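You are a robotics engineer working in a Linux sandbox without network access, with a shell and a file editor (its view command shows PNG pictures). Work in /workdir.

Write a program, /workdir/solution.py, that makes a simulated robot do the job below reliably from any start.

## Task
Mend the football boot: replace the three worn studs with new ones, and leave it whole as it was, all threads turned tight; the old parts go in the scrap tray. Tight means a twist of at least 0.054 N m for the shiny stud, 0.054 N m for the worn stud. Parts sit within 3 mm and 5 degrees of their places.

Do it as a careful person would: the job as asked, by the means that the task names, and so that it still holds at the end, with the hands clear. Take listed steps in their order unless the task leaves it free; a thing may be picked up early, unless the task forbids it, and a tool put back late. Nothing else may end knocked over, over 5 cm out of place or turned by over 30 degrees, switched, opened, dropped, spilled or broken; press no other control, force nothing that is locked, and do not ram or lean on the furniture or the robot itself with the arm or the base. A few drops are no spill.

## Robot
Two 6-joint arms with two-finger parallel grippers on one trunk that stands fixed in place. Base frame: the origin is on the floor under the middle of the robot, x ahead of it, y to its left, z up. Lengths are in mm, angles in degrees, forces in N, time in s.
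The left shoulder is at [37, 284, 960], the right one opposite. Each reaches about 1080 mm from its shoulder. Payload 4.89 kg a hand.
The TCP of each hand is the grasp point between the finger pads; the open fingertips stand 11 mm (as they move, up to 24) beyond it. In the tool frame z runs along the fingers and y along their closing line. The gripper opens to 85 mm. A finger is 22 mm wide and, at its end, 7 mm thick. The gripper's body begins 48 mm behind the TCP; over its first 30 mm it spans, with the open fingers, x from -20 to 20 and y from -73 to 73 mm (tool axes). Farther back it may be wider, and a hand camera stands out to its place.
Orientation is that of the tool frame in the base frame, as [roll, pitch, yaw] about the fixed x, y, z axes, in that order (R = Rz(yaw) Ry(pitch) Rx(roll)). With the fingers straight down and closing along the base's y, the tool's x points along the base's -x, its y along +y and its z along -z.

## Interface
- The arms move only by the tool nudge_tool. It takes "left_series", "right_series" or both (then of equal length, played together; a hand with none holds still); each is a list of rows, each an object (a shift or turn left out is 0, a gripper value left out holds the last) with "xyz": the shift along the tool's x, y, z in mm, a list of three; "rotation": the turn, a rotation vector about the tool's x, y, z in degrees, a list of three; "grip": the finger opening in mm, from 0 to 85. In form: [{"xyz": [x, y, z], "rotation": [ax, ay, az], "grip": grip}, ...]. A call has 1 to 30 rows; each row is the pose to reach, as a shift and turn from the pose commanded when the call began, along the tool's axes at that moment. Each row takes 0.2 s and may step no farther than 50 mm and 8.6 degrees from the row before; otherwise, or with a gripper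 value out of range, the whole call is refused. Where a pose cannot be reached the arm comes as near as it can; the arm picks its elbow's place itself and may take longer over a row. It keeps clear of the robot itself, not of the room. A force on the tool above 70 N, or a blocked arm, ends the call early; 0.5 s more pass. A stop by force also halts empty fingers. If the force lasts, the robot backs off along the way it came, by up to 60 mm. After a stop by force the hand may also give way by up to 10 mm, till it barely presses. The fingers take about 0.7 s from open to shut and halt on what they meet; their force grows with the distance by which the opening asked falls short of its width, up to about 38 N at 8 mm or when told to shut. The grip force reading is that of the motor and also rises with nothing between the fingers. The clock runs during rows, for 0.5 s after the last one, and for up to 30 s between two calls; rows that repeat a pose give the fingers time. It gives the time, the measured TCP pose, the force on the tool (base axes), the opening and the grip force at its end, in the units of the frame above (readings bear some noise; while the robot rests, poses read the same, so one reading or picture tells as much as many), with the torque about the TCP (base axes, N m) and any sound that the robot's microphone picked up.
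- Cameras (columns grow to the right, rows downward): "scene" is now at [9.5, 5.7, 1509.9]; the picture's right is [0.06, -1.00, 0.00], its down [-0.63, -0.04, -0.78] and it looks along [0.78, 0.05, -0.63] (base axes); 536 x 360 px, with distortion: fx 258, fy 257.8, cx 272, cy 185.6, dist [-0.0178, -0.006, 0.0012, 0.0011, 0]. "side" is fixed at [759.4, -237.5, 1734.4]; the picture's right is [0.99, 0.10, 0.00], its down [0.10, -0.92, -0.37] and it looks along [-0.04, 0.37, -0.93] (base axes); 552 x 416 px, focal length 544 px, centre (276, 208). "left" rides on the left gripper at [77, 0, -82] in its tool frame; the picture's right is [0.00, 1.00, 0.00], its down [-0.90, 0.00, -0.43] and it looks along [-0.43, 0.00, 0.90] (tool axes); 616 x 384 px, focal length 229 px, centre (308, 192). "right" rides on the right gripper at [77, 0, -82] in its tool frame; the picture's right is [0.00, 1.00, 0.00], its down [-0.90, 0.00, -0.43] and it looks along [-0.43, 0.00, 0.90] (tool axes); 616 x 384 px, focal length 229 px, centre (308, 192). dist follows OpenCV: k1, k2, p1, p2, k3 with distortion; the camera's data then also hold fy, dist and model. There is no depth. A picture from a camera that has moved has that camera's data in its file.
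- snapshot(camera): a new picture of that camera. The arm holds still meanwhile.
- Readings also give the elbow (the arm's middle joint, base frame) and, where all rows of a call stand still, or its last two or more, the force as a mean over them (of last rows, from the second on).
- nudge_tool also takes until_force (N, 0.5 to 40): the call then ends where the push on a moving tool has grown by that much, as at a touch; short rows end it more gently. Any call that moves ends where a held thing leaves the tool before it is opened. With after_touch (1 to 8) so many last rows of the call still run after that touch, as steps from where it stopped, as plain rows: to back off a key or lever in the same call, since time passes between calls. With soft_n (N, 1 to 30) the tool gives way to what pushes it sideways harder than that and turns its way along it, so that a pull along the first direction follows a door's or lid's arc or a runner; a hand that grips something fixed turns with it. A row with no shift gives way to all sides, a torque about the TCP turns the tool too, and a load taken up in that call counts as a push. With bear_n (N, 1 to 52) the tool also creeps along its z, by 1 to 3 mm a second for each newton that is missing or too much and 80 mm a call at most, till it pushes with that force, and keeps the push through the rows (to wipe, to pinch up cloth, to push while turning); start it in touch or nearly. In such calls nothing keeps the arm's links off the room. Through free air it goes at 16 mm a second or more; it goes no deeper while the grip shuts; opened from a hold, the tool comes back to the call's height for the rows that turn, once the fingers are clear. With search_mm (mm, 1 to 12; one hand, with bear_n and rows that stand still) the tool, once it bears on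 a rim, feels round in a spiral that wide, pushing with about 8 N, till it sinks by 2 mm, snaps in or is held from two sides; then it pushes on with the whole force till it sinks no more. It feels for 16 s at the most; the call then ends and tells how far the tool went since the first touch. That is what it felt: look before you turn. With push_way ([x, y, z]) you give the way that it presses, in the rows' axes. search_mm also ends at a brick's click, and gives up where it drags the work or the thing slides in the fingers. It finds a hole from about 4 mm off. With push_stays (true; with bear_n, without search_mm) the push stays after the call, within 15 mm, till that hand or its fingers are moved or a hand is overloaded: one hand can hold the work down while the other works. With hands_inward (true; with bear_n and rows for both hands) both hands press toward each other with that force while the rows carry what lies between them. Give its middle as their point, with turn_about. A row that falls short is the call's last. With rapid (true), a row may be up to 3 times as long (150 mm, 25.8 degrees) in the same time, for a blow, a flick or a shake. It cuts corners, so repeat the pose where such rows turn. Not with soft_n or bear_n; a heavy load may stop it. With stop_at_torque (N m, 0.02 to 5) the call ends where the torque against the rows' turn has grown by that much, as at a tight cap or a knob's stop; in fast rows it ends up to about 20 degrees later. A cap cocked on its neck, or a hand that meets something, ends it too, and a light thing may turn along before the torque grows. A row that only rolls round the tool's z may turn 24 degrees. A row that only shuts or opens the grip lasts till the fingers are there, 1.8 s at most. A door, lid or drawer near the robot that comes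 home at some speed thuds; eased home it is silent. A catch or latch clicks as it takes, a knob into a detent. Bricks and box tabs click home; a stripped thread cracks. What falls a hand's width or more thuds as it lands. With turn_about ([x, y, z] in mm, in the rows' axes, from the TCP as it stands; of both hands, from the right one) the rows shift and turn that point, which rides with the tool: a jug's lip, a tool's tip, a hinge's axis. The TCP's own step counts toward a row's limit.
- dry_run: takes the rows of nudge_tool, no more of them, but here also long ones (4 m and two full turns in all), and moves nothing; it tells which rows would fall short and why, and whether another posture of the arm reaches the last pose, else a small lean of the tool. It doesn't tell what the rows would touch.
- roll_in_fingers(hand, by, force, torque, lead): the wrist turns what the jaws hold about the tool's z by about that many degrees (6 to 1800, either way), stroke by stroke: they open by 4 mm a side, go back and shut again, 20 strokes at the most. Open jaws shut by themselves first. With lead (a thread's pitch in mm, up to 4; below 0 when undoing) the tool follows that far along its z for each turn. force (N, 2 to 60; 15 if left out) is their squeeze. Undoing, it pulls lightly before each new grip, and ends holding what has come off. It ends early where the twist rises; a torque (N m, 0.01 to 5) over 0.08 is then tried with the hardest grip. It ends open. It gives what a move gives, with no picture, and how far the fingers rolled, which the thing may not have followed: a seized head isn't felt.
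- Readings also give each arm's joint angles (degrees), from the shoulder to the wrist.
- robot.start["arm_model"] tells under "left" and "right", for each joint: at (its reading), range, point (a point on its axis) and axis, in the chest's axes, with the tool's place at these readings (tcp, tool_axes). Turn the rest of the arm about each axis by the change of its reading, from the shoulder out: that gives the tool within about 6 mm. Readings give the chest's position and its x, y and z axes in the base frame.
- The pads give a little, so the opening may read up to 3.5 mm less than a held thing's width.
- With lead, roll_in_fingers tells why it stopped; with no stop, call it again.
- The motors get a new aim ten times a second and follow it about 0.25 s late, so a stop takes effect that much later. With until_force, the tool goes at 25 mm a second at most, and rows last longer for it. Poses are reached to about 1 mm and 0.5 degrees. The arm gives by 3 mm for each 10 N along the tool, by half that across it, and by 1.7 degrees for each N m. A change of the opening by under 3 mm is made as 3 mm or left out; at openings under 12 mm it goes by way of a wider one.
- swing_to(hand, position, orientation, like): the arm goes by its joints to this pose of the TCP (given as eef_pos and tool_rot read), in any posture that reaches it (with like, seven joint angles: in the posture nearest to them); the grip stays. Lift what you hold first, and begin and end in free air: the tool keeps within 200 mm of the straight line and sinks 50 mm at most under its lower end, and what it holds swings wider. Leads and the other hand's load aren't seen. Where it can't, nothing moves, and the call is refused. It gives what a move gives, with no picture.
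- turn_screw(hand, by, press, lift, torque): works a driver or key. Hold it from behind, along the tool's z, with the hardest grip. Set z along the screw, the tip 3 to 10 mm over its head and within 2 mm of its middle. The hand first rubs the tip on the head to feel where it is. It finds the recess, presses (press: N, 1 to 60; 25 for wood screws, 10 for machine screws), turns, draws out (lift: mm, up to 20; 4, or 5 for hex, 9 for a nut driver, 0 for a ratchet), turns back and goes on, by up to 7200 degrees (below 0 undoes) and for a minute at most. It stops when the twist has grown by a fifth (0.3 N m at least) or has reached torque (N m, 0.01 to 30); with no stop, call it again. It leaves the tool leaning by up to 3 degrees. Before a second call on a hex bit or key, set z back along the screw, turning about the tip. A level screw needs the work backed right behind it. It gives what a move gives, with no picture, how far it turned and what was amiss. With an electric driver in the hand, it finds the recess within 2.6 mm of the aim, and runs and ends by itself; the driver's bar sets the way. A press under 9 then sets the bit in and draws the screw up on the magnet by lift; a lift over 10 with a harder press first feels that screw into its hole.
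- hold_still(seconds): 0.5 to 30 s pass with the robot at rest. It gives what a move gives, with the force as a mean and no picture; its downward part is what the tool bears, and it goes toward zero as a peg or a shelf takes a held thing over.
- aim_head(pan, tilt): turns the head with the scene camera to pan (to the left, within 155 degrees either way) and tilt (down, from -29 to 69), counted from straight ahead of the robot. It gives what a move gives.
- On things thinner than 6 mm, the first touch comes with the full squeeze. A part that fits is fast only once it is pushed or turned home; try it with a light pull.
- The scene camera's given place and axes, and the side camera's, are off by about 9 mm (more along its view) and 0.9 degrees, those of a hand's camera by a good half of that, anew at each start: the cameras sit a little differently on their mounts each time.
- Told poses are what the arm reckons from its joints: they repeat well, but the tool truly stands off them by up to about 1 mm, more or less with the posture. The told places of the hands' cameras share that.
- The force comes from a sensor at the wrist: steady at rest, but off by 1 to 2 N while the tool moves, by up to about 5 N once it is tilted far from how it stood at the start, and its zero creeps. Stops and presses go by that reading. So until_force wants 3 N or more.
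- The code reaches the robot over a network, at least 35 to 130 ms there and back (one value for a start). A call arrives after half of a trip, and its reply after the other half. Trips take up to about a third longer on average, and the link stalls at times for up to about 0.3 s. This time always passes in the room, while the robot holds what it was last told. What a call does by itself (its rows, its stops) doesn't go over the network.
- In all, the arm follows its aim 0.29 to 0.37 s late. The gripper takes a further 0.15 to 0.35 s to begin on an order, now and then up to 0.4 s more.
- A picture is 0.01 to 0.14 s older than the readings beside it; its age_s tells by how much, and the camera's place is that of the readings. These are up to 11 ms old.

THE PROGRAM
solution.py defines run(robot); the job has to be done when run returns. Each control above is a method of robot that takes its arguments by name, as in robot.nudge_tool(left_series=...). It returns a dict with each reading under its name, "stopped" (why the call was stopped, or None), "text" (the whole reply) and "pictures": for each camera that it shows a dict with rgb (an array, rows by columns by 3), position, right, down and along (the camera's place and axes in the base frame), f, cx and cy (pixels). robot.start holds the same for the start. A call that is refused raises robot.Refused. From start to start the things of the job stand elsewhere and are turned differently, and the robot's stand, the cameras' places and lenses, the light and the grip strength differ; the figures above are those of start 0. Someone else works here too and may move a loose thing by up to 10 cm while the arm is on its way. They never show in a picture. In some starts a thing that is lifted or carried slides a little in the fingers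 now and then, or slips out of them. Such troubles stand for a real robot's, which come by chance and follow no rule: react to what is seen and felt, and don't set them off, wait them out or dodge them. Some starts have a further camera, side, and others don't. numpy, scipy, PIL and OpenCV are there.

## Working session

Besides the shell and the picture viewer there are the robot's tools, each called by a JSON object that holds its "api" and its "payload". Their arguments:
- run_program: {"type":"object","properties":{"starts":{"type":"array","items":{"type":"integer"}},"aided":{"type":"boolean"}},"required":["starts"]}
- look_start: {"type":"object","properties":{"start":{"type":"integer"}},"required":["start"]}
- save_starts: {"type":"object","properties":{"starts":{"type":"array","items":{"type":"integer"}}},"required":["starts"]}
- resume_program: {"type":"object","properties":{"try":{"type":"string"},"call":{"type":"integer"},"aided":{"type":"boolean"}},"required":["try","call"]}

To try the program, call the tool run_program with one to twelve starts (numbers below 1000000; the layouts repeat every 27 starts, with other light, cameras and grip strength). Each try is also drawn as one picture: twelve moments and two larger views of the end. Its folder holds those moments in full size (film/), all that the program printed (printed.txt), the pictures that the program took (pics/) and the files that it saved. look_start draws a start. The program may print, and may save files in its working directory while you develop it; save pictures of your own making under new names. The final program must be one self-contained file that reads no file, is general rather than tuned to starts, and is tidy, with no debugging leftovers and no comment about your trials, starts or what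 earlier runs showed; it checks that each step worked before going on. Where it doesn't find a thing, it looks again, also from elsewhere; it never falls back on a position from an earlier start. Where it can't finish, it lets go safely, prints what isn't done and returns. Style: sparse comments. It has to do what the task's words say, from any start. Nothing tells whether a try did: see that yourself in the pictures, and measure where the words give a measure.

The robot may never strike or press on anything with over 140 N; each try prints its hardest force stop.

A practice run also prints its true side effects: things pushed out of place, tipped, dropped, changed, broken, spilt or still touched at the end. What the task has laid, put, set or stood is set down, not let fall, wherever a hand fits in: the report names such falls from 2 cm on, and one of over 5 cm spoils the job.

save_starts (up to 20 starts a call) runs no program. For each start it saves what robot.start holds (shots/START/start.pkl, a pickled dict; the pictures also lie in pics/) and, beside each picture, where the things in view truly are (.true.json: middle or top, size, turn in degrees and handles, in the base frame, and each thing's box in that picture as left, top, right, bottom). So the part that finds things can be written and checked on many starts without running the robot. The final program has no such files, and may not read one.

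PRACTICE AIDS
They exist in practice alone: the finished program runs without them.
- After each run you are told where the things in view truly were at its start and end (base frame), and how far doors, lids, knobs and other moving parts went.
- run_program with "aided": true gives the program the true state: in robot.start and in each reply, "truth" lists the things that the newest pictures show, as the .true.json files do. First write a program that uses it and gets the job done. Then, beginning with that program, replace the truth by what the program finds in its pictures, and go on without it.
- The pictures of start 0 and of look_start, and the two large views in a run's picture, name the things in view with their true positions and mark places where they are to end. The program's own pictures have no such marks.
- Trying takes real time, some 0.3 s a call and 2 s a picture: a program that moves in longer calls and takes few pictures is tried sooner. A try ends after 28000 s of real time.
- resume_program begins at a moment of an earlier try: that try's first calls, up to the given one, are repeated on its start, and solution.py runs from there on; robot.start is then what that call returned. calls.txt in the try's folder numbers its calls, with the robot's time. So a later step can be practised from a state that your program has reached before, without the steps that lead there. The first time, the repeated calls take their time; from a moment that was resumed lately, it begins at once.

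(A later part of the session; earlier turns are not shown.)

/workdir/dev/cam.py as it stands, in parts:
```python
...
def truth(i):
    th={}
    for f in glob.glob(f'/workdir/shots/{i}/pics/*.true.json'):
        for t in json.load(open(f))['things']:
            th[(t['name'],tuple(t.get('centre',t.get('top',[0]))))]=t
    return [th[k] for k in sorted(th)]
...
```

View /workdir/v/m.png

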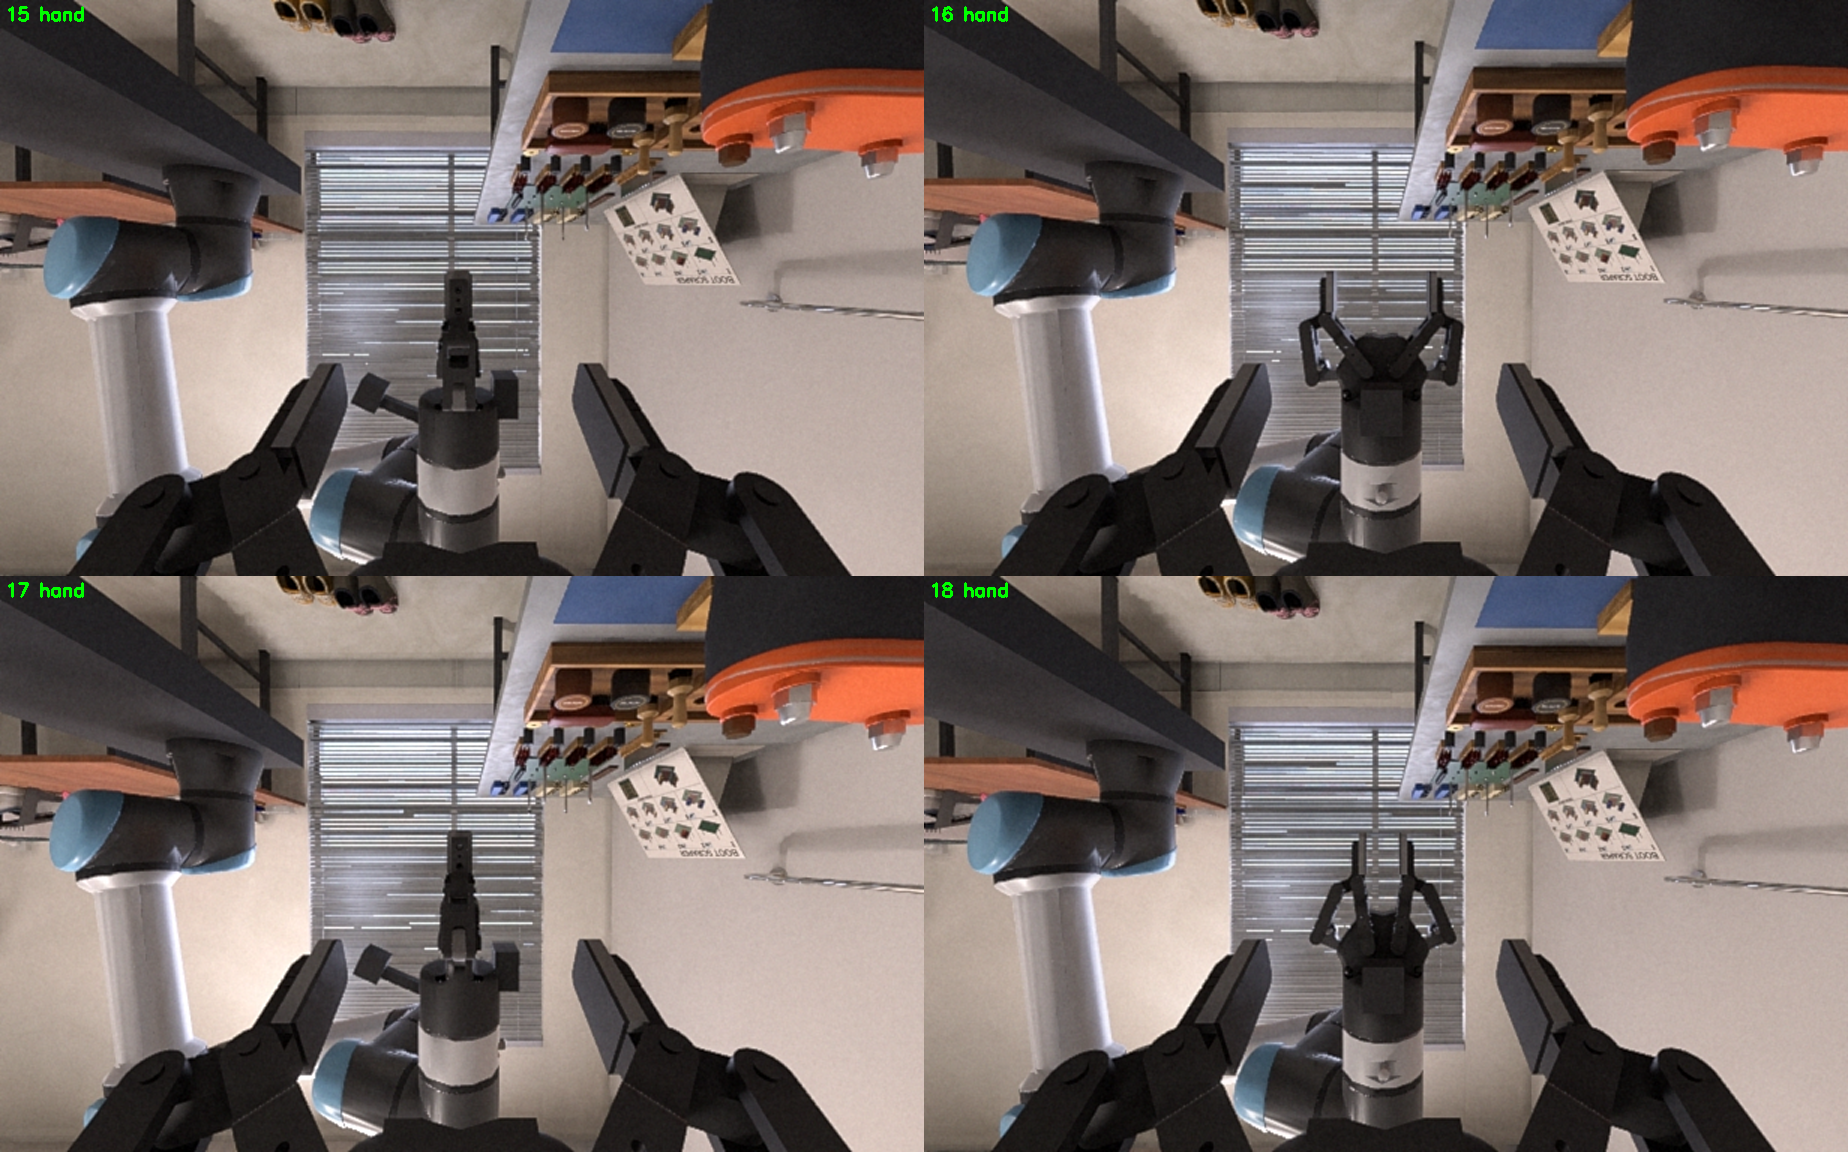

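```bash
cd /workdir; ls; ls src dev runs; cat src/a_core.py
```

```text
dev
pics
runs
shots
solution.py
src
start0
v
dev:
base.py
cam.py
e1.py
e2.py
e3.py
e4.py
e5.py
hooks.py
m2.py
ml.py
mont.py
summ.py
t1.py

runs:
003_start0
004_start0
005_start0
006_start0
007_start0
007_start1
007_start10
007_start11
007_start2
007_start3
007_start4
007_start5
007_start6
007_start7
007_start8
007_start9
008_start12
008_start13
008_start14
008_start15
008_start16
008_start17
008_start18
008_start19
009_start20
009_start21
009_start22
009_start23
009_start24
009_start25
009_start26

src:
a_core.py
"""Replaces the worn studs of a football boot that stands, sole up, on its last."""
import itertools

import cv2
import numpy as np
from scipy import ndimage
from scipy.optimize import least_squares
from scipy.spatial.transform import Rotation

UP = np.array([0.0, 0.0, 1.0])


class Trouble(Exception):
    """A step did not work."""


# ---------------------------------------------------------------- geometry

def turn(axis, degrees):
    return Rotation.from_rotvec(np.asarray(axis, float) * degrees, degrees=True).as_matrix()


def unit(v):
    return v / np.linalg.norm(v, axis=-1, keepdims=True)


def heading(degrees):
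    return np.array([np.cos(np.radians(degrees)), np.sin(np.radians(degrees)), 0.0])


def bearing(v):
    return float(np.degrees(np.arctan2(v[1], v[0])))


def angle_between(Ra, Rb):
    return float(np.degrees(np.arccos(np.clip((np.sum(Ra * Rb) - 1) / 2, -1, 1))))


def hand_axes(yaw, pitch=0.0, roll=0.0):
    """Fingers down, the camera on the side opposite to heading(yaw); pitch tips the fingers toward that heading."""
    return turn(UP, yaw) @ turn([0, 1, 0], -pitch) @ turn([1, 0, 0], roll) @ np.diag([-1.0, 1.0, -1.0])


def fingertip(opening):
    """How far the fingertips stand beyond the TCP; they move on an arc."""
    return float(np.sqrt(57.5 ** 2 - (opening / 2 - 5.7) ** 2) - 33.0)


# ---------------------------------------------------------------- arms

class Arm:
    """One arm: its kinematics, and the pose that it was last told."""

    def __init__(self, robot, side):
        self.robot, self.side = robot, side
        model = robot.start["arm_model"][side]
        joint, axis = np.array(model["point"]), np.array(model["axis"])
        self.base = joint[0] + robot.start["chest position"]
        across = axis[1]
        in_plane = lambda v: np.linalg.norm(v - across * (v @ across))
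        self.upper, self.fore = in_plane(joint[3] - joint[1]), in_plane(joint[4] - joint[3])
        self.offset = (joint[5] - joint[0]) @ across
        tool_z = np.array(model["tool_axes"][2])
        self.hand = (model["tcp"] - joint[5]) @ tool_z
        self.link = abs((joint[6] - joint[5]) @ axis[5])
        self.roll_limit = model["range"][6][1]
        self.lens = np.zeros(6)
        self.calibrated = False
        self.read(robot.start)
        self.grip = self.width
        self.sync()

    def read(self, reply):
        self.reply = reply
        self.at = np.array(reply[self.side + "_eef_pos"], float)
        self.axes = Rotation.from_euler("xyz", reply[self.side + "_tool_rot"], degrees=True).as_matrix()
        self.force = np.array(reply[self.side + "_contact_force"], float)
        self.torque = np.array(reply[self.side + "_wrist_torque"], float)
        self.width = reply[self.side + "_width"]

    def sync(self):
        self.p, self.R = self.at.copy(), self.axes.copy()

    def posture(self, p, R):
        """Angles (swing, pitch, side, roll), spare reach in mm, and the two wrist joints' places."""
        z = R[:, 2]
        wrist = p - self.hand * z
        d = wrist - self.base
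        swing = np.arctan2(d[1], d[0]) - np.arcsin(np.clip(self.offset / np.hypot(d[0], d[1]), -1, 1))
        out, across = heading(np.degrees(swing)), heading(np.degrees(swing) + 90)
        pitch = np.arctan2(z @ out, -z[2])
        link = np.cos(pitch) * out + np.sin(pitch) * UP
        roll = np.arctan2(link @ R[:, 1], -link @ R[:, 0])
        inner = wrist - self.link * link - self.offset * across
        spare = self.upper + self.fore - np.linalg.norm(inner - self.base)
        return np.degrees([swing, pitch, np.arcsin(z @ across), roll]), spare, (wrist, inner)

    def reaches(self, p, R, spare=12.0, roll_spare=6.0):
        angles, left, _ = self.posture(p, R)
        return left > spare and abs(angles[2]) < 62 and -45 < angles[1] < 95 and abs(angles[3]) < self.roll_limit - roll_spare

    def line(self, start, goal, step=40.0, swing=7.5):
        """Poses on a straight line, turning the way that the wrist's joints allow."""
        a, b = self.posture(*start)[0], self.posture(*goal)[0]
        made = lambda q: hand_axes(q[0], q[1], q[2]) @ turn(UP, q[3])
        n = int(np.ceil(max(np.linalg.norm(goal[0] - start[0]) / step, 1e-6)))
        while True:
            poses = [(start[0] + (goal[0] - start[0]) * k / n, made(a + (b - a) * k / n)) for k in range(n + 1)]
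            worst = max(angle_between(poses[k][1], poses[k + 1][1]) for k in range(n))
            if worst <= swing:
                return poses[1:-1] + [goal]
            n = max(n + 1, int(n * worst / swing))

    def play(self, poses, **options):
        """Runs (place, axes[, opening]) rows; returns why they stopped, or None."""
        for first in range(0, len(poses), 30):
            part, rows = poses[first:first + 30], []
            for pose in part:
                row = {"xyz": (self.R.T @ (pose[0] - self.p)).tolist(),
                       "rotation": Rotation.from_matrix(self.R.T @ pose[1]).as_rotvec(degrees=True).tolist()}
                if len(pose) > 2:
                    row["grip"] = self.grip = float(pose[2])
                rows.append(row)
            self.read(self.robot.nudge_tool(**{self.side + "_series": rows}, **options))
            if self.reply["stopped"]:
                self.sync()
                return self.reply["stopped"]
            self.p, self.R = part[-1][0].copy(), part[-1][1].copy()
        return None

        return self.play([(self.p, self.R, opening)])

    def rest(self, seconds=0.6):
        self.read(self.robot.hold_still(seconds=seconds))

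    def look(self):
        return View(self.robot.snapshot(camera=self.side)["pictures"][self.side], self)


# ---------------------------------------------------------------- cameras

class View:
    """A picture with its camera; a hand's camera is corrected by its arm's calibration."""

    def __init__(self, picture, arm=None):
        self.rgb, self.arm = picture["rgb"], arm
        self.told_place = np.array(picture["position"], float)
        told = np.array([picture["right"], picture["down"], picture["along"]], float).T
        self.told_axes = Rotation.from_matrix(told).as_matrix()
        self.focal = np.array([picture["f"], picture.get("fy", picture["f"])])
        self.centre = np.array([picture["cx"], picture["cy"]]) - 0.5
        self.dist = picture.get("dist")
        self.aim(arm.lens if arm else np.zeros(6))
        if arm:
            self.tool, self.opening = (arm.at.copy(), arm.axes.copy()), arm.width

    def aim(self, lens):
        self.place = self.told_place + self.told_axes @ lens[:3]
        self.axes = self.told_axes @ Rotation.from_rotvec(lens[3:], degrees=True).as_matrix()

    def pixels(self, points):
        local = (points - self.place) @ self.axes
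        return local[..., :2] / np.maximum(local[..., 2:], 1e-3) * self.focal + self.centre

    def rays(self, pixels):
        flat = (np.asarray(pixels, float) - self.centre) / self.focal
        if self.dist is not None:
            flat = cv2.undistortPoints(flat.reshape(-1, 1, 2), np.eye(3), np.array(self.dist, float)).reshape(flat.shape)
        return unit(np.concatenate([flat, np.ones_like(flat[..., :1])], -1) @ self.axes.T)

    def on_plane(self, pixels, z):
        rays = self.rays(pixels)
        return self.place + rays * ((z - self.place[2]) / np.minimum(rays[..., 2:], -1e-3))
```

```bash
cd /workdir; cat dev/hooks.py; cat dev/e5.py; cat dev/cam.py; cat dev/ml.py; cat dev/mont.py
```

```text
import pickle, time
LOG=[]
class Spy:
    def __init__(s, robot): s.r=robot; s.start=robot.start; s.Refused=robot.Refused; s.last=robot.start; s.tag=''
    def __getattr__(s, name):
        f=getattr(s.r,name)
        def g(**k):
            o=f(**k)
            if name=='snapshot':
                c=k['camera']; pic=dict(o['pictures'][c])
                LOG.append(dict(tag=s.tag,cam=c,pic=pic,truth=o.get('truth'),state={a:b for a,b in s.last.items() if a not in('pictures','truth','arm_model')}))
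            elif name!='dry_run': s.last=o
            return o
        return g
def dump(robot):
    pickle.dump(LOG,open('log.pkl','wb'))
    pickle.dump({k:v for k,v in robot.start.items()},open('start.pkl','wb'))
def brief(a):
    o=a.reply
    std=('time','left_','right_','chest','head pan','right joints','left joints')
    extra=[l for l in o['text'].split('\n') if not l.startswith(std)]
    return ' t=%s %s %s F%s T%s w%s g%s %s'%(o.get('time'),a.at,o[a.side+'_tool_rot'],a.force,a.torque,a.width,o[a.side+'_finger_force'],' | '.join(extra)[:150])
def studs(o):
    return [(t['name'][0],t['centre'],t['yaw'],t['tilt']) for t in o['truth'] if 'stud' in t['name'] and 'rack' not in t['name']]

def find_sole(view, z):
    hsv = cv2.cvtColor(cv2.blur(view.rgb, (3, 3)), cv2.COLOR_RGB2HSV)
    mask = cv2.inRange(hsv, (5, 150, 100), (12, 255, 255))
    mask = cv2.morphologyEx(mask, cv2.MORPH_OPEN, np.ones((3, 3), np.uint8))
    best = None
    for c in cv2.findContours(mask, cv2.RETR_EXTERNAL, cv2.CHAIN_APPROX_NONE)[0]:
        if len(c) < 40: continue
        o = view.on_plane(c[:, 0], z)[:, :2].astype(np.float32)
        m = cv2.moments(o)
        if best is None or m['m00'] > best[0]:
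            best = (m['m00'], np.array([m['m10'] / m['m00'], m['m01'] / m['m00'], z]), np.degrees(0.5 * np.arctan2(2 * m['mu11'], m['mu20'] - m['mu02'])))
    return best

def view_pose(target, D, R):
    local = np.array([77., 0, -82]) + D * np.array([-np.sin(np.radians(10)), 0, np.cos(np.radians(10))])
    return target - R @ local, R

def run(robot):
    robot = Spy(robot); t0=time.time()
    L, Rr = Arm(robot, 'left'), Arm(robot, 'right')
    area, c, yaw = find_sole(View(robot.start['pictures']['scene']), 898)
    print(area, c, yaw)
    def go(a, pose):
        a.sync(); print(a.play(a.line((a.p, a.R), pose) + [pose]) or '', end=''); a.sync()
    park = lambda a: (a.base * [1, .9, 0] + [420, 0, 1150], hand_axes(0))
    go(L, park(L))
    def calib(a):
        hd = bearing(c - a.base)
        for az, lean, spin in [(0, 35, 0), (-50, 30, 10), (-30, 18, 60), (0, 25, 120), (10,15,60), (50, 30, -10), (30, 18, -60), (0, 25, -120)]:
            for more in range(0, 30, 4):
                pose = view_pose(c, 280, hand_axes(hd + az, lean + more) @ turn(UP, spin))
                if a.reaches(*pose): break
            else:
                print('no', az, lean, spin); continue
            go(a, pose); robot.tag = 'cal'; a.look()
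    calib(Rr)
    B = turn(UP, yaw)
    a = Rr
    rack = c + B @ [0, -115, -150]
    for off, az, lean, spin in [((0, 0), 0, 5, 0), ((70, 0), 0, 5, 0), ((-60, 0), 0, 0, 0), ((0, 0), 90, 15, 0), ((0, 20), 0, 0, 120), ((40, -20), 0, 0, -100), ((0,0),0,30,0)]:
        for more in range(0, 30, 4):
            R = turn(heading(bearing(rack - a.base) - 90), more) @ hand_axes(yaw + az, lean) @ turn(UP, spin)
            p, R = view_pose(rack + B @ [*off, 0], 280, R)
            p = p - R[:, 2] * max(0, (950 - p[2]) / -R[2, 2])
            if a.reaches(p, R): break
        go(a, (p, R)); robot.tag = 'rack'; a.look()
    go(a, (a.p + [-100, 0, 100], a.R))
    if abs(c[1] - 15) < 25 and robot.start['left_eef_pos'][0] > 521 and robot.start['left_eef_pos'][0] < 522:
        for w in (85, 30):
          for sp in (0, 90):
            go(a, (np.array([520, -80, 1000.]), hand_axes(sp))); a.set_grip(w)
            go(L, (np.array([520, 120, 1040.]), hand_axes(-90, 65))); robot.tag = 'hand'; L.look()
    print('wall', time.time() - t0, robot.last['time'])
    dump(robot)
import numpy as np, cv2, json, pickle, glob
def proj(p,P):
    P=np.atleast_2d(P)-np.array(p['position'])
    x=P@np.array(p['right']);y=P@np.array(p['down']);z=P@np.array(p['along'])
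    x=x/z;y=y/z
    if 'dist' in p:
        k1,k2,p1,p2,k3=p['dist'];r=x*x+y*y;g=1+k1*r+k2*r*r+k3*r**3
        x,y=x*g+2*p1*x*y+p2*(r+2*x*x),y*g+p1*(r+2*y*y)+2*p2*x*y
    return np.c_[p['f']*x+p['cx'],p.get('fy',p['f'])*y+p['cy']]
def truth(i):
    th={}
    for f in glob.glob(f'/workdir/shots/{i}/pics/*.true.json'):
        for t in json.load(open(f))['things']:
            th[(t['name'],tuple(t.get('centre',t.get('top',[0]))))]=t
    return [th[k] for k in sorted(th)]
def start(i): return pickle.load(open(f'/workdir/shots/{i}/start.pkl','rb'))
import sys; sys.path.insert(0,'/workdir/dev')
import pickle, cv2
from mont import mont
L=pickle.load(open(sys.argv[1]+'/log.pkl','rb'))
idx=eval(sys.argv[2]); cols=int(sys.argv[3]); z=float(sys.argv[4]) if len(sys.argv)>4 else 1
ims=[]
for i in idx:
    im=cv2.resize(L[i]['pic']['rgb'][:,:,::-1].copy(),None,fx=z,fy=z,interpolation=cv2.INTER_CUBIC)
    cv2.putText(im,f"{i} {L[i]['tag']}",(5,20),0,0.6,(0,255,0),2); ims.append(im)
cv2.imwrite('/workdir/v/m.png',mont(ims,cols))
import pickle, numpy as np, cv2, sys
def mont(ims,cols):
    h=max(i.shape[0] for i in ims); w=max(i.shape[1] for i in ims)
    rows=(len(ims)+cols-1)//cols
    o=np.zeros((rows*h,cols*w,3),np.uint8)
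    for k,i in enumerate(ims):
        o[k//cols*h:k//cols*h+i.shape[0],k%cols*w:k%cols*w+i.shape[1]]=i
    return o
if __name__=='__main__':
  for g in range(3):
    ims=[]
    for i in range(g*9,g*9+9):
        s=pickle.load(open(f'shots/{i}/start.pkl','rb'))
        im=s['pictures']['scene']['rgb'][:,:,::-1].copy()
        cv2.putText(im,str(i),(5,20),0,0.7,(0,255,0),2)
        ims.append(im)
    cv2.imwrite(f'v/scene{g}.png',mont(ims,3))
```

```bash
cd /workdir; python dev/ml.py runs/007_start0 "list(range(15))" 3 1; python - <<'E'
import pickle
L=pickle.load(open('runs/007_start0/log.pkl','rb'))
for t in L[8]['truth']: print(t)
print(L[8]['pic'].keys())
E
```

```text
{'name': 'shiny stud', 'centre': [826.0, -146.0, 749.0], 'size': [16.0, 18.0, 24.0], 'yaw': -169.0, 'tilt': 90, 'foot_top_z': [741.0, 757.0]}
{'name': 'shiny stud', 'centre': [716.0, 35.0, 909.0], 'size': [16.0, 18.0, 24.0], 'yaw': 0.0, 'tilt': 0, 'foot_top_z': [897.0, 922.0]}
{'name': 'shiny stud', 'centre': [831.0, -14.0, 909.0], 'size': [16.0, 18.0, 24.0], 'yaw': 0.0, 'tilt': 0, 'foot_top_z': [897.0, 922.0]}
{'name': 'shiny stud', 'centre': [860.0, -143.0, 749.0], 'size': [16.0, 18.0, 24.0], 'yaw': 176.0, 'tilt': 90, 'foot_top_z': [741.0, 757.0]}
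{'name': 'shiny stud', 'centre': [819.0, -56.0, 751.0], 'size': [16.0, 18.0, 24.0], 'yaw': 109.0, 'tilt': 113, 'foot_top_z': [736.0, 766.0]}
{'name': 'shiny stud', 'centre': [891.0, 41.0, 909.0], 'size': [16.0, 18.0, 24.0], 'yaw': 0.0, 'tilt': 0, 'foot_top_z': [897.0, 922.0]}
{'name': 'worn stud', 'centre': [716.0, -6.0, 906.0], 'size': [16.0, 18.0, 18.0], 'yaw': 0.0, 'tilt': 0, 'foot_top_z': [897.0, 915.0]}
{'name': 'worn stud', 'centre': [831.0, 44.0, 906.0], 'size': [16.0, 18.0, 18.0], 'yaw': 0.0, 'tilt': 0, 'foot_top_z': [897.0, 915.0]}
{'name': 'worn stud', 'centre': [891.0, -13.0, 906.0], 'size': [16.0, 18.0, 18.0], 'yaw': 0.0, 'tilt': 0, 'foot_top_z': [897.0, 915.0]}
{'name': 'scrap tray', 'top': [818.0, 155.0, 745.0], 'size': [114.0, 84.0], 'yaw': 0.0}
{'name': 'football boot', 'centre': [818.0, 15.0, 822.0], 'size': [269.0, 120.0, 161.0], 'yaw': 0.0, 'tilt': 0, 'foot_top_z': [741.0, 902.0]}
{'name': 'stud rack', 'centre': [818.0, -105.0, 751.0], 'size': [140.0, 50.0, 20.0], 'yaw': 0.0, 'tilt': 0, 'foot_top_z': [741.0, 761.0]}
{'name': 'dauber brush', 'centre': [818.0, -233.0, 787.0], 'size': [30.0, 30.0, 78.0], 'yaw': -90.0, 'tilt': 0, 'foot_top_z': [748.0, 825.0]}
{'name': 'black cream jar', 'centre': [752.0, -236.0, 769.0], 'size': [48.0, 48.0, 42.0], 'yaw': 0.0, 'tilt': 0, 'foot_top_z': [748.0, 790.0]}
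{'name': 'shine caddy', 'centre': [810.0, -273.0, 754.0], 'size': [360.0, 182.0, 28.0], 'yaw': 0.0, 'tilt': 0, 'foot_top_z': [740.0, 768.0]}
{'name': 'dauber brush', 'centre': [818.0, -313.0, 787.0], 'size': [30.0, 30.0, 78.0], 'yaw': -90.0, 'tilt': 0, 'foot_top_z': [748.0, 825.0]}
dict_keys(['position', 'right', 'down', 'along', 'f', 'cx', 'cy', 'age_s', 'rgb'])
```

View /workdir/v/m.png

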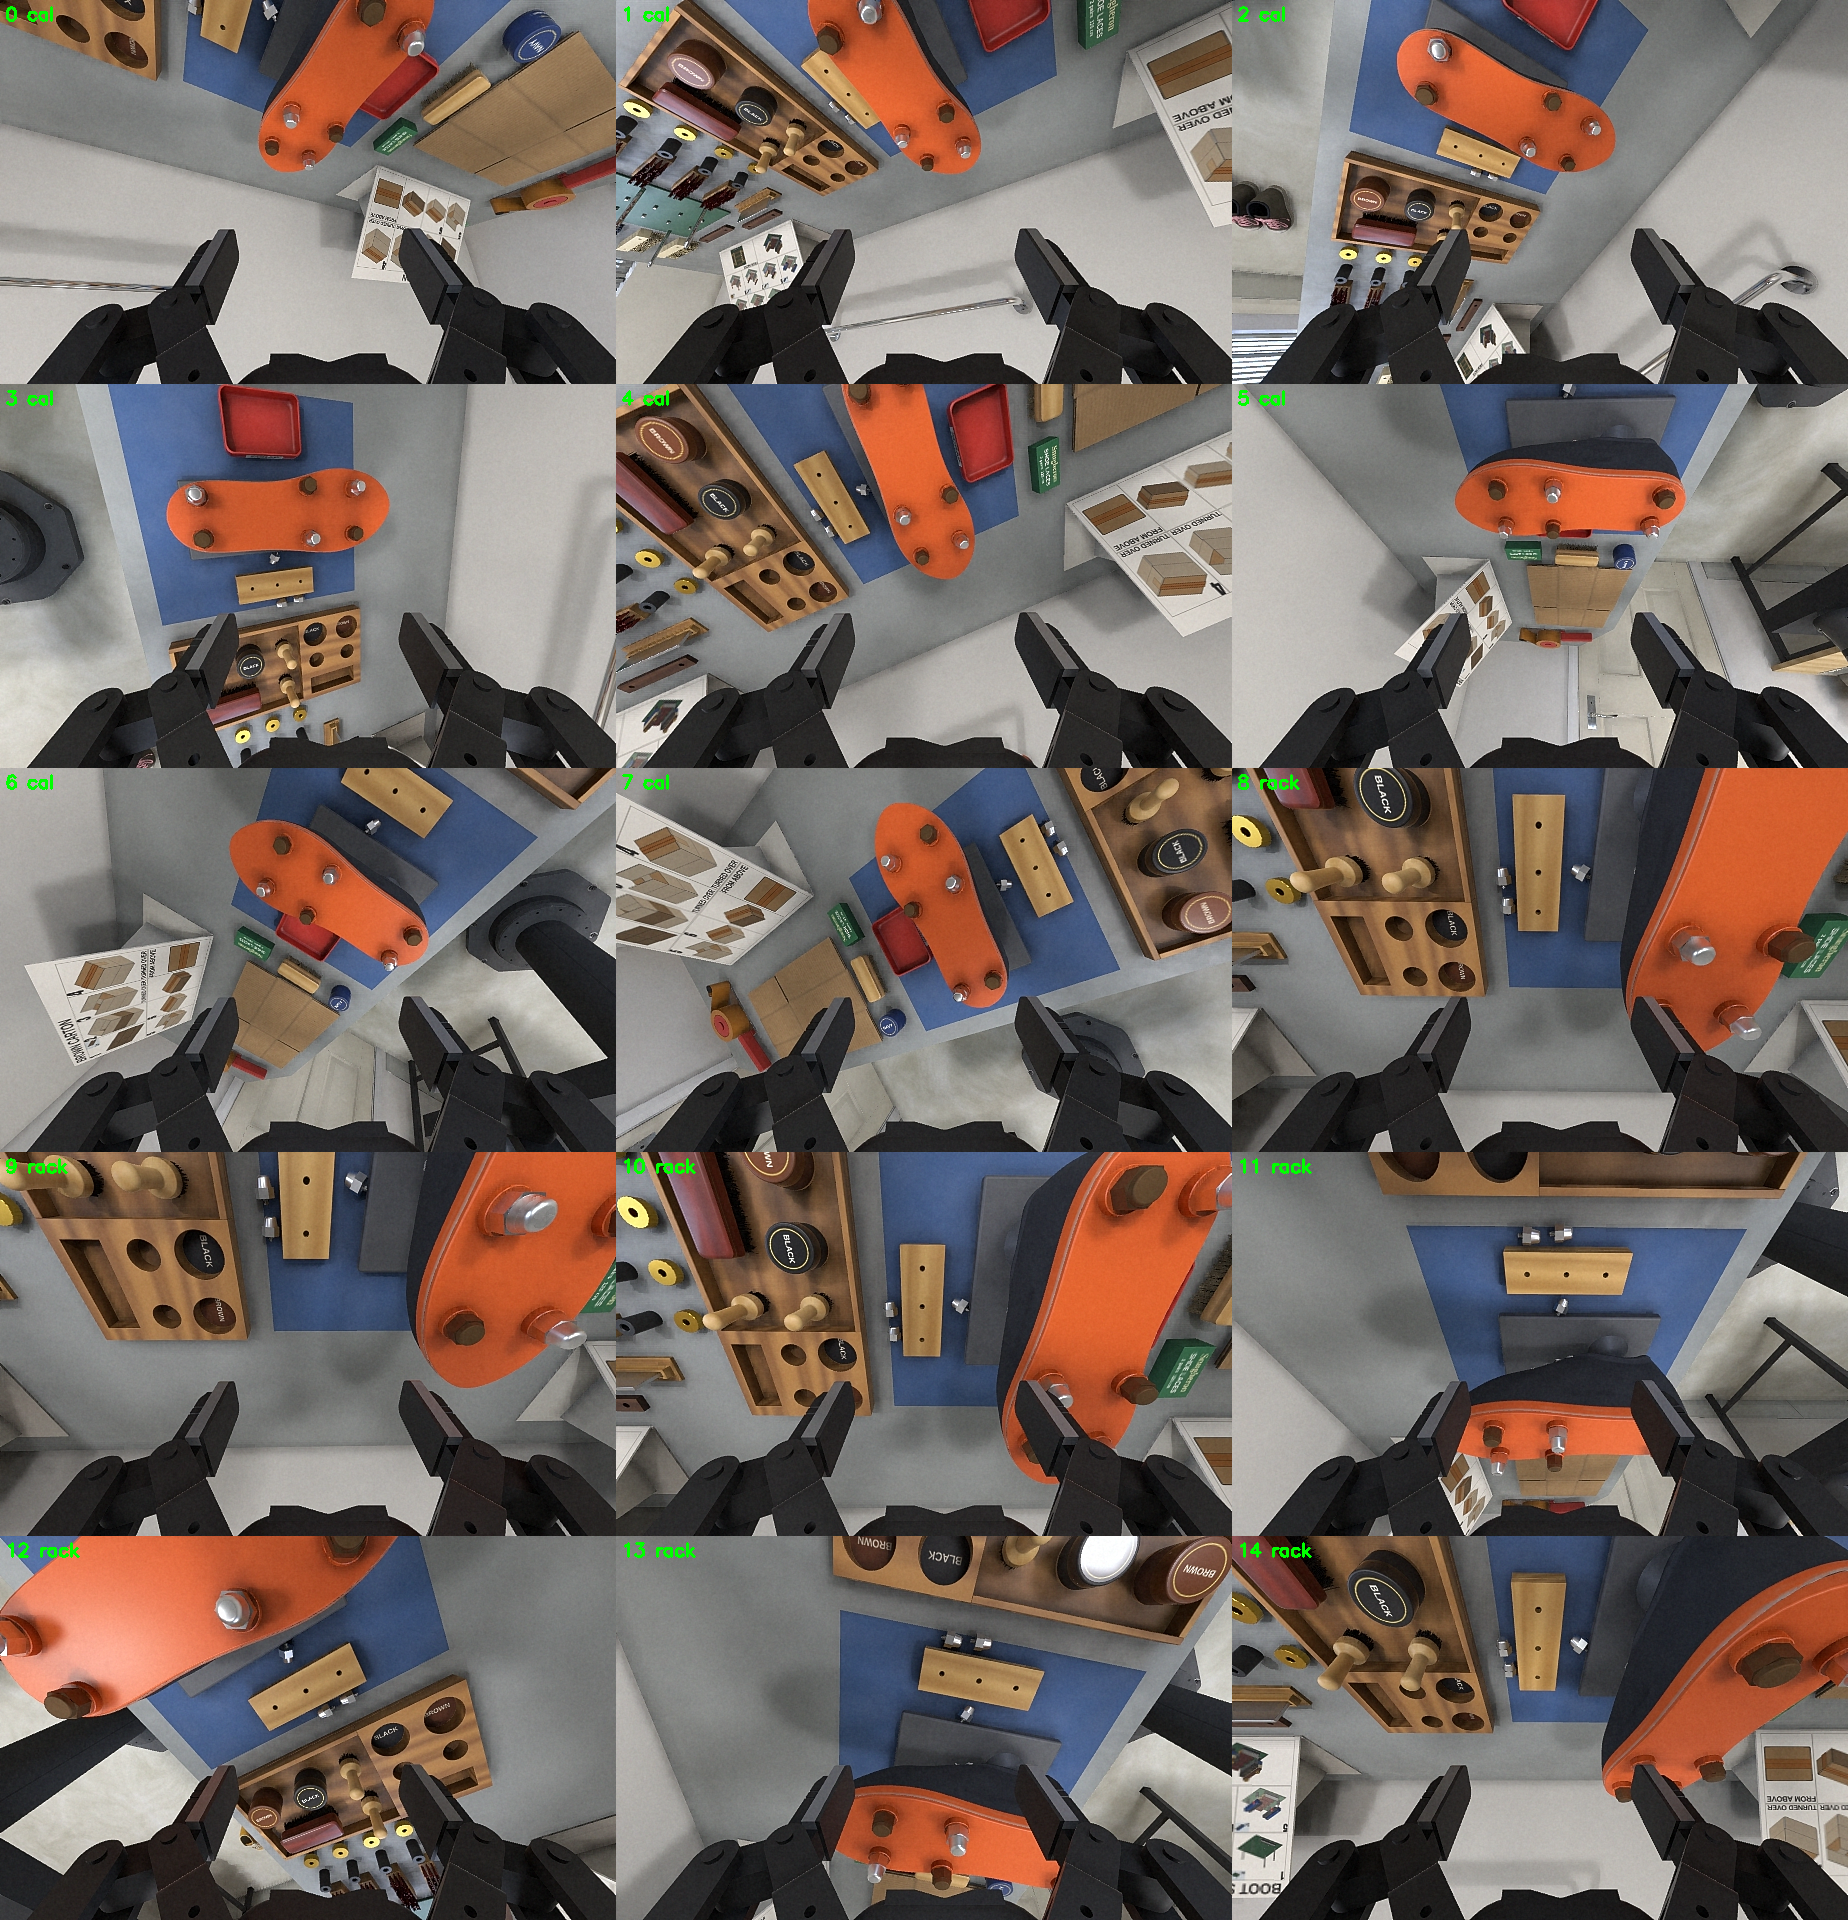

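```bash
cd /workdir; cat dev/base.py; cat dev/e4.py; cat runs/004_start0/calls.txt | cut -c1-200; tail -30 runs/006_start0/printed.txt | cut -c1-250
```

```text
import numpy as np, cv2, pickle, json, time
from scipy.spatial.transform import Rotation as Rot

def rotz(a): return Rot.from_euler('z', a, degrees=True).as_matrix()
def down(yaw, pitch=0.0):
    """tool straight down, camera toward the robot for yaw 0"""
    return rotz(yaw) @ np.diag([-1., 1., -1.]) @ Rot.from_euler('y', pitch, degrees=True).as_matrix()

class Bot:
    def __init__(s, robot):
        s.r = robot; s.last = robot.start; s.n = 0; s.log=[]
    def pose(s, h):
        return np.array(s.last[h+'_eef_pos'], float), Rot.from_euler('xyz', s.last[h+'_tool_rot'], degrees=True).as_matrix()
    def rows(s, h, p, R, grip=None, step=45., turn=8.):
        p0, R0 = s.pose(h)
        R = R0 if R is None else R
        d = R0.T @ (np.array(p, float) - p0); rv = Rot.from_matrix(R0.T @ R).as_rotvec(degrees=True)
        n = max(1, int(np.ceil(max(np.linalg.norm(d)/step, np.linalg.norm(rv)/turn))))
        out = [dict(xyz=(d*k/n).tolist(), rotation=(rv*k/n).tolist()) for k in range(1, n+1)]
        if grip is not None:
            for o in out: o['grip'] = float(grip)
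        return out
    def move(s, h, p, R=None, grip=None, step=45., turn=8., **kw):
        while True:
            rows = s.rows(h, p, R, grip, step, turn)
            s.last = s.r.nudge_tool(**{h+'_series': rows[:30]}, **kw)
            if len(rows) <= 30 or s.last['stopped']: break
        if s.last['stopped']: print('stopped', s.last['stopped'])
        return s.last
    def snap(s, cam, tag=''):
        o = s.r.snapshot(camera=cam)
        pic = o['pictures'][cam]
        s.log.append(dict(tag=tag, cam=cam, pic=pic, truth=o.get('truth'), state={k:v for k,v in s.last.items() if k not in('pictures','truth')}))
        return pic
    def dump(s, name='log.pkl'):
        pickle.dump(s.log, open(name,'wb'))

def brief(o, h):
    keys=[h+'_eef_pos',h+'_tool_rot',h+'_contact_force',h+'_wrist_torque',h+'_width',h+'_finger_force']
    std=('time','left_','right_','chest','head pan','right joints','left joints')
    extra=[l for l in o['text'].split('\n') if not l.startswith(std)]
    return ' t=%s '%o.get('time')+' '.join(str(o[k]) for k in keys)+' '+str(o['stopped'])+' '+' | '.join(extra)
def studs(o):
    return [(t['name'][0],t['centre'],t['yaw'],t['tilt']) for t in o['truth'] if 'stud' in t['name'] and 'rack' not in t['name']]
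def run(robot):
    b = Bot(robot); h='right'
    def say(tag): print(tag, brief(b.last,h)[:230])
    def tr(tag):
        b.snap(h,tag); print('   ',[s for s in studs(b.log[-1]) if s[0]=='w'][:1])
    R=down(169.3)
    b.move(h,[716.3,-6,934.6],R,step=10); say('in')
    b.last=robot.nudge_tool(right_series=[dict(grip=26)]); say('open')
    b.move(h,[716.3,-6,931.8],down(169.3-60),grip=26); say('wound')
    t0=time.time()
    for k in range(14):
        b.last=robot.nudge_tool(right_series=[dict(grip=10)]); say('grip')
        rows=[dict(rotation=[0,0,20*i],xyz=[0,0,0.8*20*i/360]) for i in range(1,13)]
        b.last=robot.nudge_tool(right_series=rows,stop_at_torque=0.05); say('turn'); 
        if b.last['stopped']: break
        b.last=robot.nudge_tool(right_series=[dict(grip=26)]+[dict(rotation=[0,0,-24*i]) for i in range(1,11)]); say('back')
    print('wall',time.time()-t0); tr('turn')
    for k in range(30):
        b.last=robot.hold_still(seconds=1); say('still')
        b.last=robot.nudge_tool(right_series=[dict(rotation=[0,0,3])]); 
        if k%10==0: tr('step')
    tr('end')
    b.dump()
1 0.1 s dry_run
2 0.2 s dry_run
3 3.4 s nudge_tool
4 5.8 s nudge_tool
5 6.0 s snapshot
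6 7.5 s nudge_tool
7 7.6 s snapshot
8 76.3 s roll_in_fingers
9 76.4 s snapshot
10 139.1 s roll_in_fingers
11 139.2 s snapshot
12 200.3 s roll_in_fingers
13 200.4 s snapshot
14 201.7 s nudge_tool
15 201.8 s snapshot
16 206.2 s nudge_tool
17 206.3 s snapshot
18 207.9 s nudge_tool
19 208.0 s snapshot
20 211.1 s nudge_tool
21 211.3 s snapshot
still  t=249.2 [716.4, -5.5, 930.4] [180.0, 0.1, 83.4] [-0.2, -0.1, 0.0] [0.03, -0.05, 0.01] 16.0 25.0 None 
still  t=251.8 [716.4, -5.5, 930.4] [-180.0, 0.1, 80.4] [-0.4, -0.2, 0.2] [0.03, -0.09, 0.02] 16.0 24.8 None 
still  t=254.4 [716.4, -5.5, 930.4] [180.0, 0.1, 77.5] [-0.4, -0.3, 0.3] [0.05, -0.09, 0.0] 16.0 24.1 None 
still  t=256.9 [716.4, -5.5, 930.3] [180.0, 0.1, 74.8] [-0.4, -0.3, 0.5] [0.05, -0.07, 0.0] 16.0 25.0 None 
still  t=259.5 [716.4, -5.5, 930.3] [-180.0, 0.1, 71.7] [-0.2, 0.0, 0.0] [0.01, -0.04, 0.0] 16.0 24.6 None 
still  t=262.0 [716.4, -5.5, 930.3] [180.0, 0.1, 68.4] [-0.2, -0.4, 0.2] [0.04, -0.03, 0.0] 16.0 25.1 None 
still  t=264.6 [716.4, -5.5, 930.3] [-180.0, 0.1, 65.5] [-0.5, -0.2, 0.2] [0.04, -0.1, -0.01] 16.0 24.5 None 
still  t=267.2 [716.5, -5.5, 930.3] [-180.0, 0.1, 62.6] [-0.2, -0.1, 0.2] [0.03, -0.03, -0.01] 16.0 24.7 None 
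    [('w', [716.0, -6.0, 909.0], -90.0, 0)]
still  t=269.8 [716.5, -5.5, 930.3] [-180.0, 0.1, 59.7] [-0.7, -0.2, 0.3] [0.02, -0.11, 0.0] 16.0 25.0 None 
still  t=272.4 [716.5, -5.5, 930.3] [180.0, 0.1, 56.5] [-0.1, 0.1, 0.4] [-0.01, -0.04, -0.01] 16.0 25.0 None 
still  t=275.0 [716.5, -5.5, 930.3] [-180.0, 0.1, 53.7] [0.0, 0.0, 0.2] [0.02, -0.03, 0.0] 16.0 24.7 None 
still  t=277.5 [716.5, -5.5, 930.3] [180.0, 0.1, 50.4] [-0.2, -0.1, 0.6] [0.02, -0.05, 0.0] 16.0 24.6 None 
still  t=280.1 [716.5, -5.5, 930.3] [180.0, 0.1, 47.5] [-0.1, -0.3, -0.3] [0.03, -0.03, 0.0] 16.0 25.2 None 
still  t=282.6 [716.5, -5.5, 930.3] [180.0, 0.1, 44.7] [-0.4, -0.7, 0.3] [0.11, -0.08, -0.01] 16.0 24.6 None 
still  t=285.2 [716.5, -5.6, 930.3] [-180.0, 0.1, 41.5] [-0.2, 0.2, 0.3] [-0.01, -0.04, 0.0] 16.0 24.3 None 
still  t=287.8 [716.6, -5.6, 930.3] [-180.0, 0.1, 38.7] [0.0, 0.1, 0.3] [-0.03, -0.02, -0.01] 16.0 24.8 None 
still  t=290.3 [716.6, -5.6, 930.3] [180.0, 0.1, 35.4] [-0.2, -0.1, -0.1] [0.01, -0.05, 0.0] 16.0 25.0 None 
still  t=292.9 [716.6, -5.6, 930.3] [-180.0, 0.1, 32.5] [-0.1, 0.5, 0.2] [-0.04, -0.02, 0.0] 16.0 24.5 None 
    [('w', [716.0, -6.0, 908.0], -120.0, 0)]
still  t=295.6 [716.6, -5.6, 930.2] [180.0, 0.1, 29.8] [0.5, -0.3, -0.1] [0.02, 0.06, 0.01] 16.0 24.9 None 
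still  t=298.1 [716.6, -5.7, 930.2] [-179.9, 0.0, 26.9] [0.4, 2.2, 0.1] [0.11, 0.02, -0.01] 16.0 25.0 None 
still  t=300.7 [716.6, -5.7, 930.2] [-179.8, 0.0, 26.9] [0.3, 2.2, 0.4] [0.12, -0.01, -0.01] 16.0 24.8 None 
still  t=303.3 [716.6, -5.8, 930.2] [-179.8, 0.0, 27.0] [0.4, 4.9, 0.4] [0.11, -0.03, -0.01] 16.0 24.4 None 
still  t=305.8 [716.6, -6.0, 930.2] [-179.3, -0.1, 26.6] [-2.4, 6.7, 0.3] [0.11, 0.02, -0.03] 16.0 24.9 None 
still  t=308.4 [716.6, -6.1, 930.2] [-179.2, -0.2, 26.7] [-2.3, 9.1, 0.1] [0.15, 0.0, -0.02] 16.0 24.6 None 
still  t=310.9 [716.6, -6.8, 930.5] [-178.7, -0.1, 26.3] [-5.2, 9.8, -0.1] [0.22, 0.06, -0.01] 16.0 24.6 None 
still  t=313.5 [716.6, -7.5, 930.6] [-178.6, -0.2, 26.3] [-5.5, 10.3, -0.4] [0.22, 0.04, -0.01] 16.0 24.4 None 
still  t=316.1 [716.5, -8.8, 930.5] [-178.6, -0.3, 26.3] [-5.3, 10.7, 0.3] [0.26, 0.03, -0.04] 16.0 25.3 None 
    [('w', [716.0, -11.0, 908.0], -124.0, 0)]
```

```bash
cd /workdir; python - <<'E'
import sys; sys.path.insert(0,'dev')
from cam import *
for i in range(27):
    T=truth(i)
    boot=[t for t in T if t['name']=='football boot'][0]
    rack=[t for t in T if t['name']=='stud rack']
    s=[t for t in T if t['name']=='shiny stud' and t['centre'][2]<850]
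    import pickle
    d='007' if i<12 else '008' if i<20 else '009'
    L=pickle.load(open(f'runs/{d}_start{i}/log.pkl','rb'))
    seen={}
    for l in L:
        for t in l['truth'] or []:
            if t['name']=='shiny stud' and t['centre'][2]<850: seen[tuple(np.round(np.array(t['centre'])/4))]=t
    b=np.array(boot['centre']); a=np.radians(boot['yaw']); B=np.array([[np.cos(a),np.sin(a)],[-np.sin(a),np.cos(a)]])
    f=lambda c:np.round(B@(np.array(c[:2])-b[:2])).astype(int).tolist()
    print(i,b[:2],boot['yaw'],'rack',f(rack[0]['centre']),rack[0]['yaw']-boot['yaw'],'|',' '.join(f"{f(t['centre'])},{t['centre'][2]:.0f},y{t['yaw']-boot['yaw']:.0f},t{t['tilt']}" for t in seen.values()))
E
```

```text
Traceback (most recent call last):
  File "<stdin>", line 5, in <module>
IndexError: list index out of range
```

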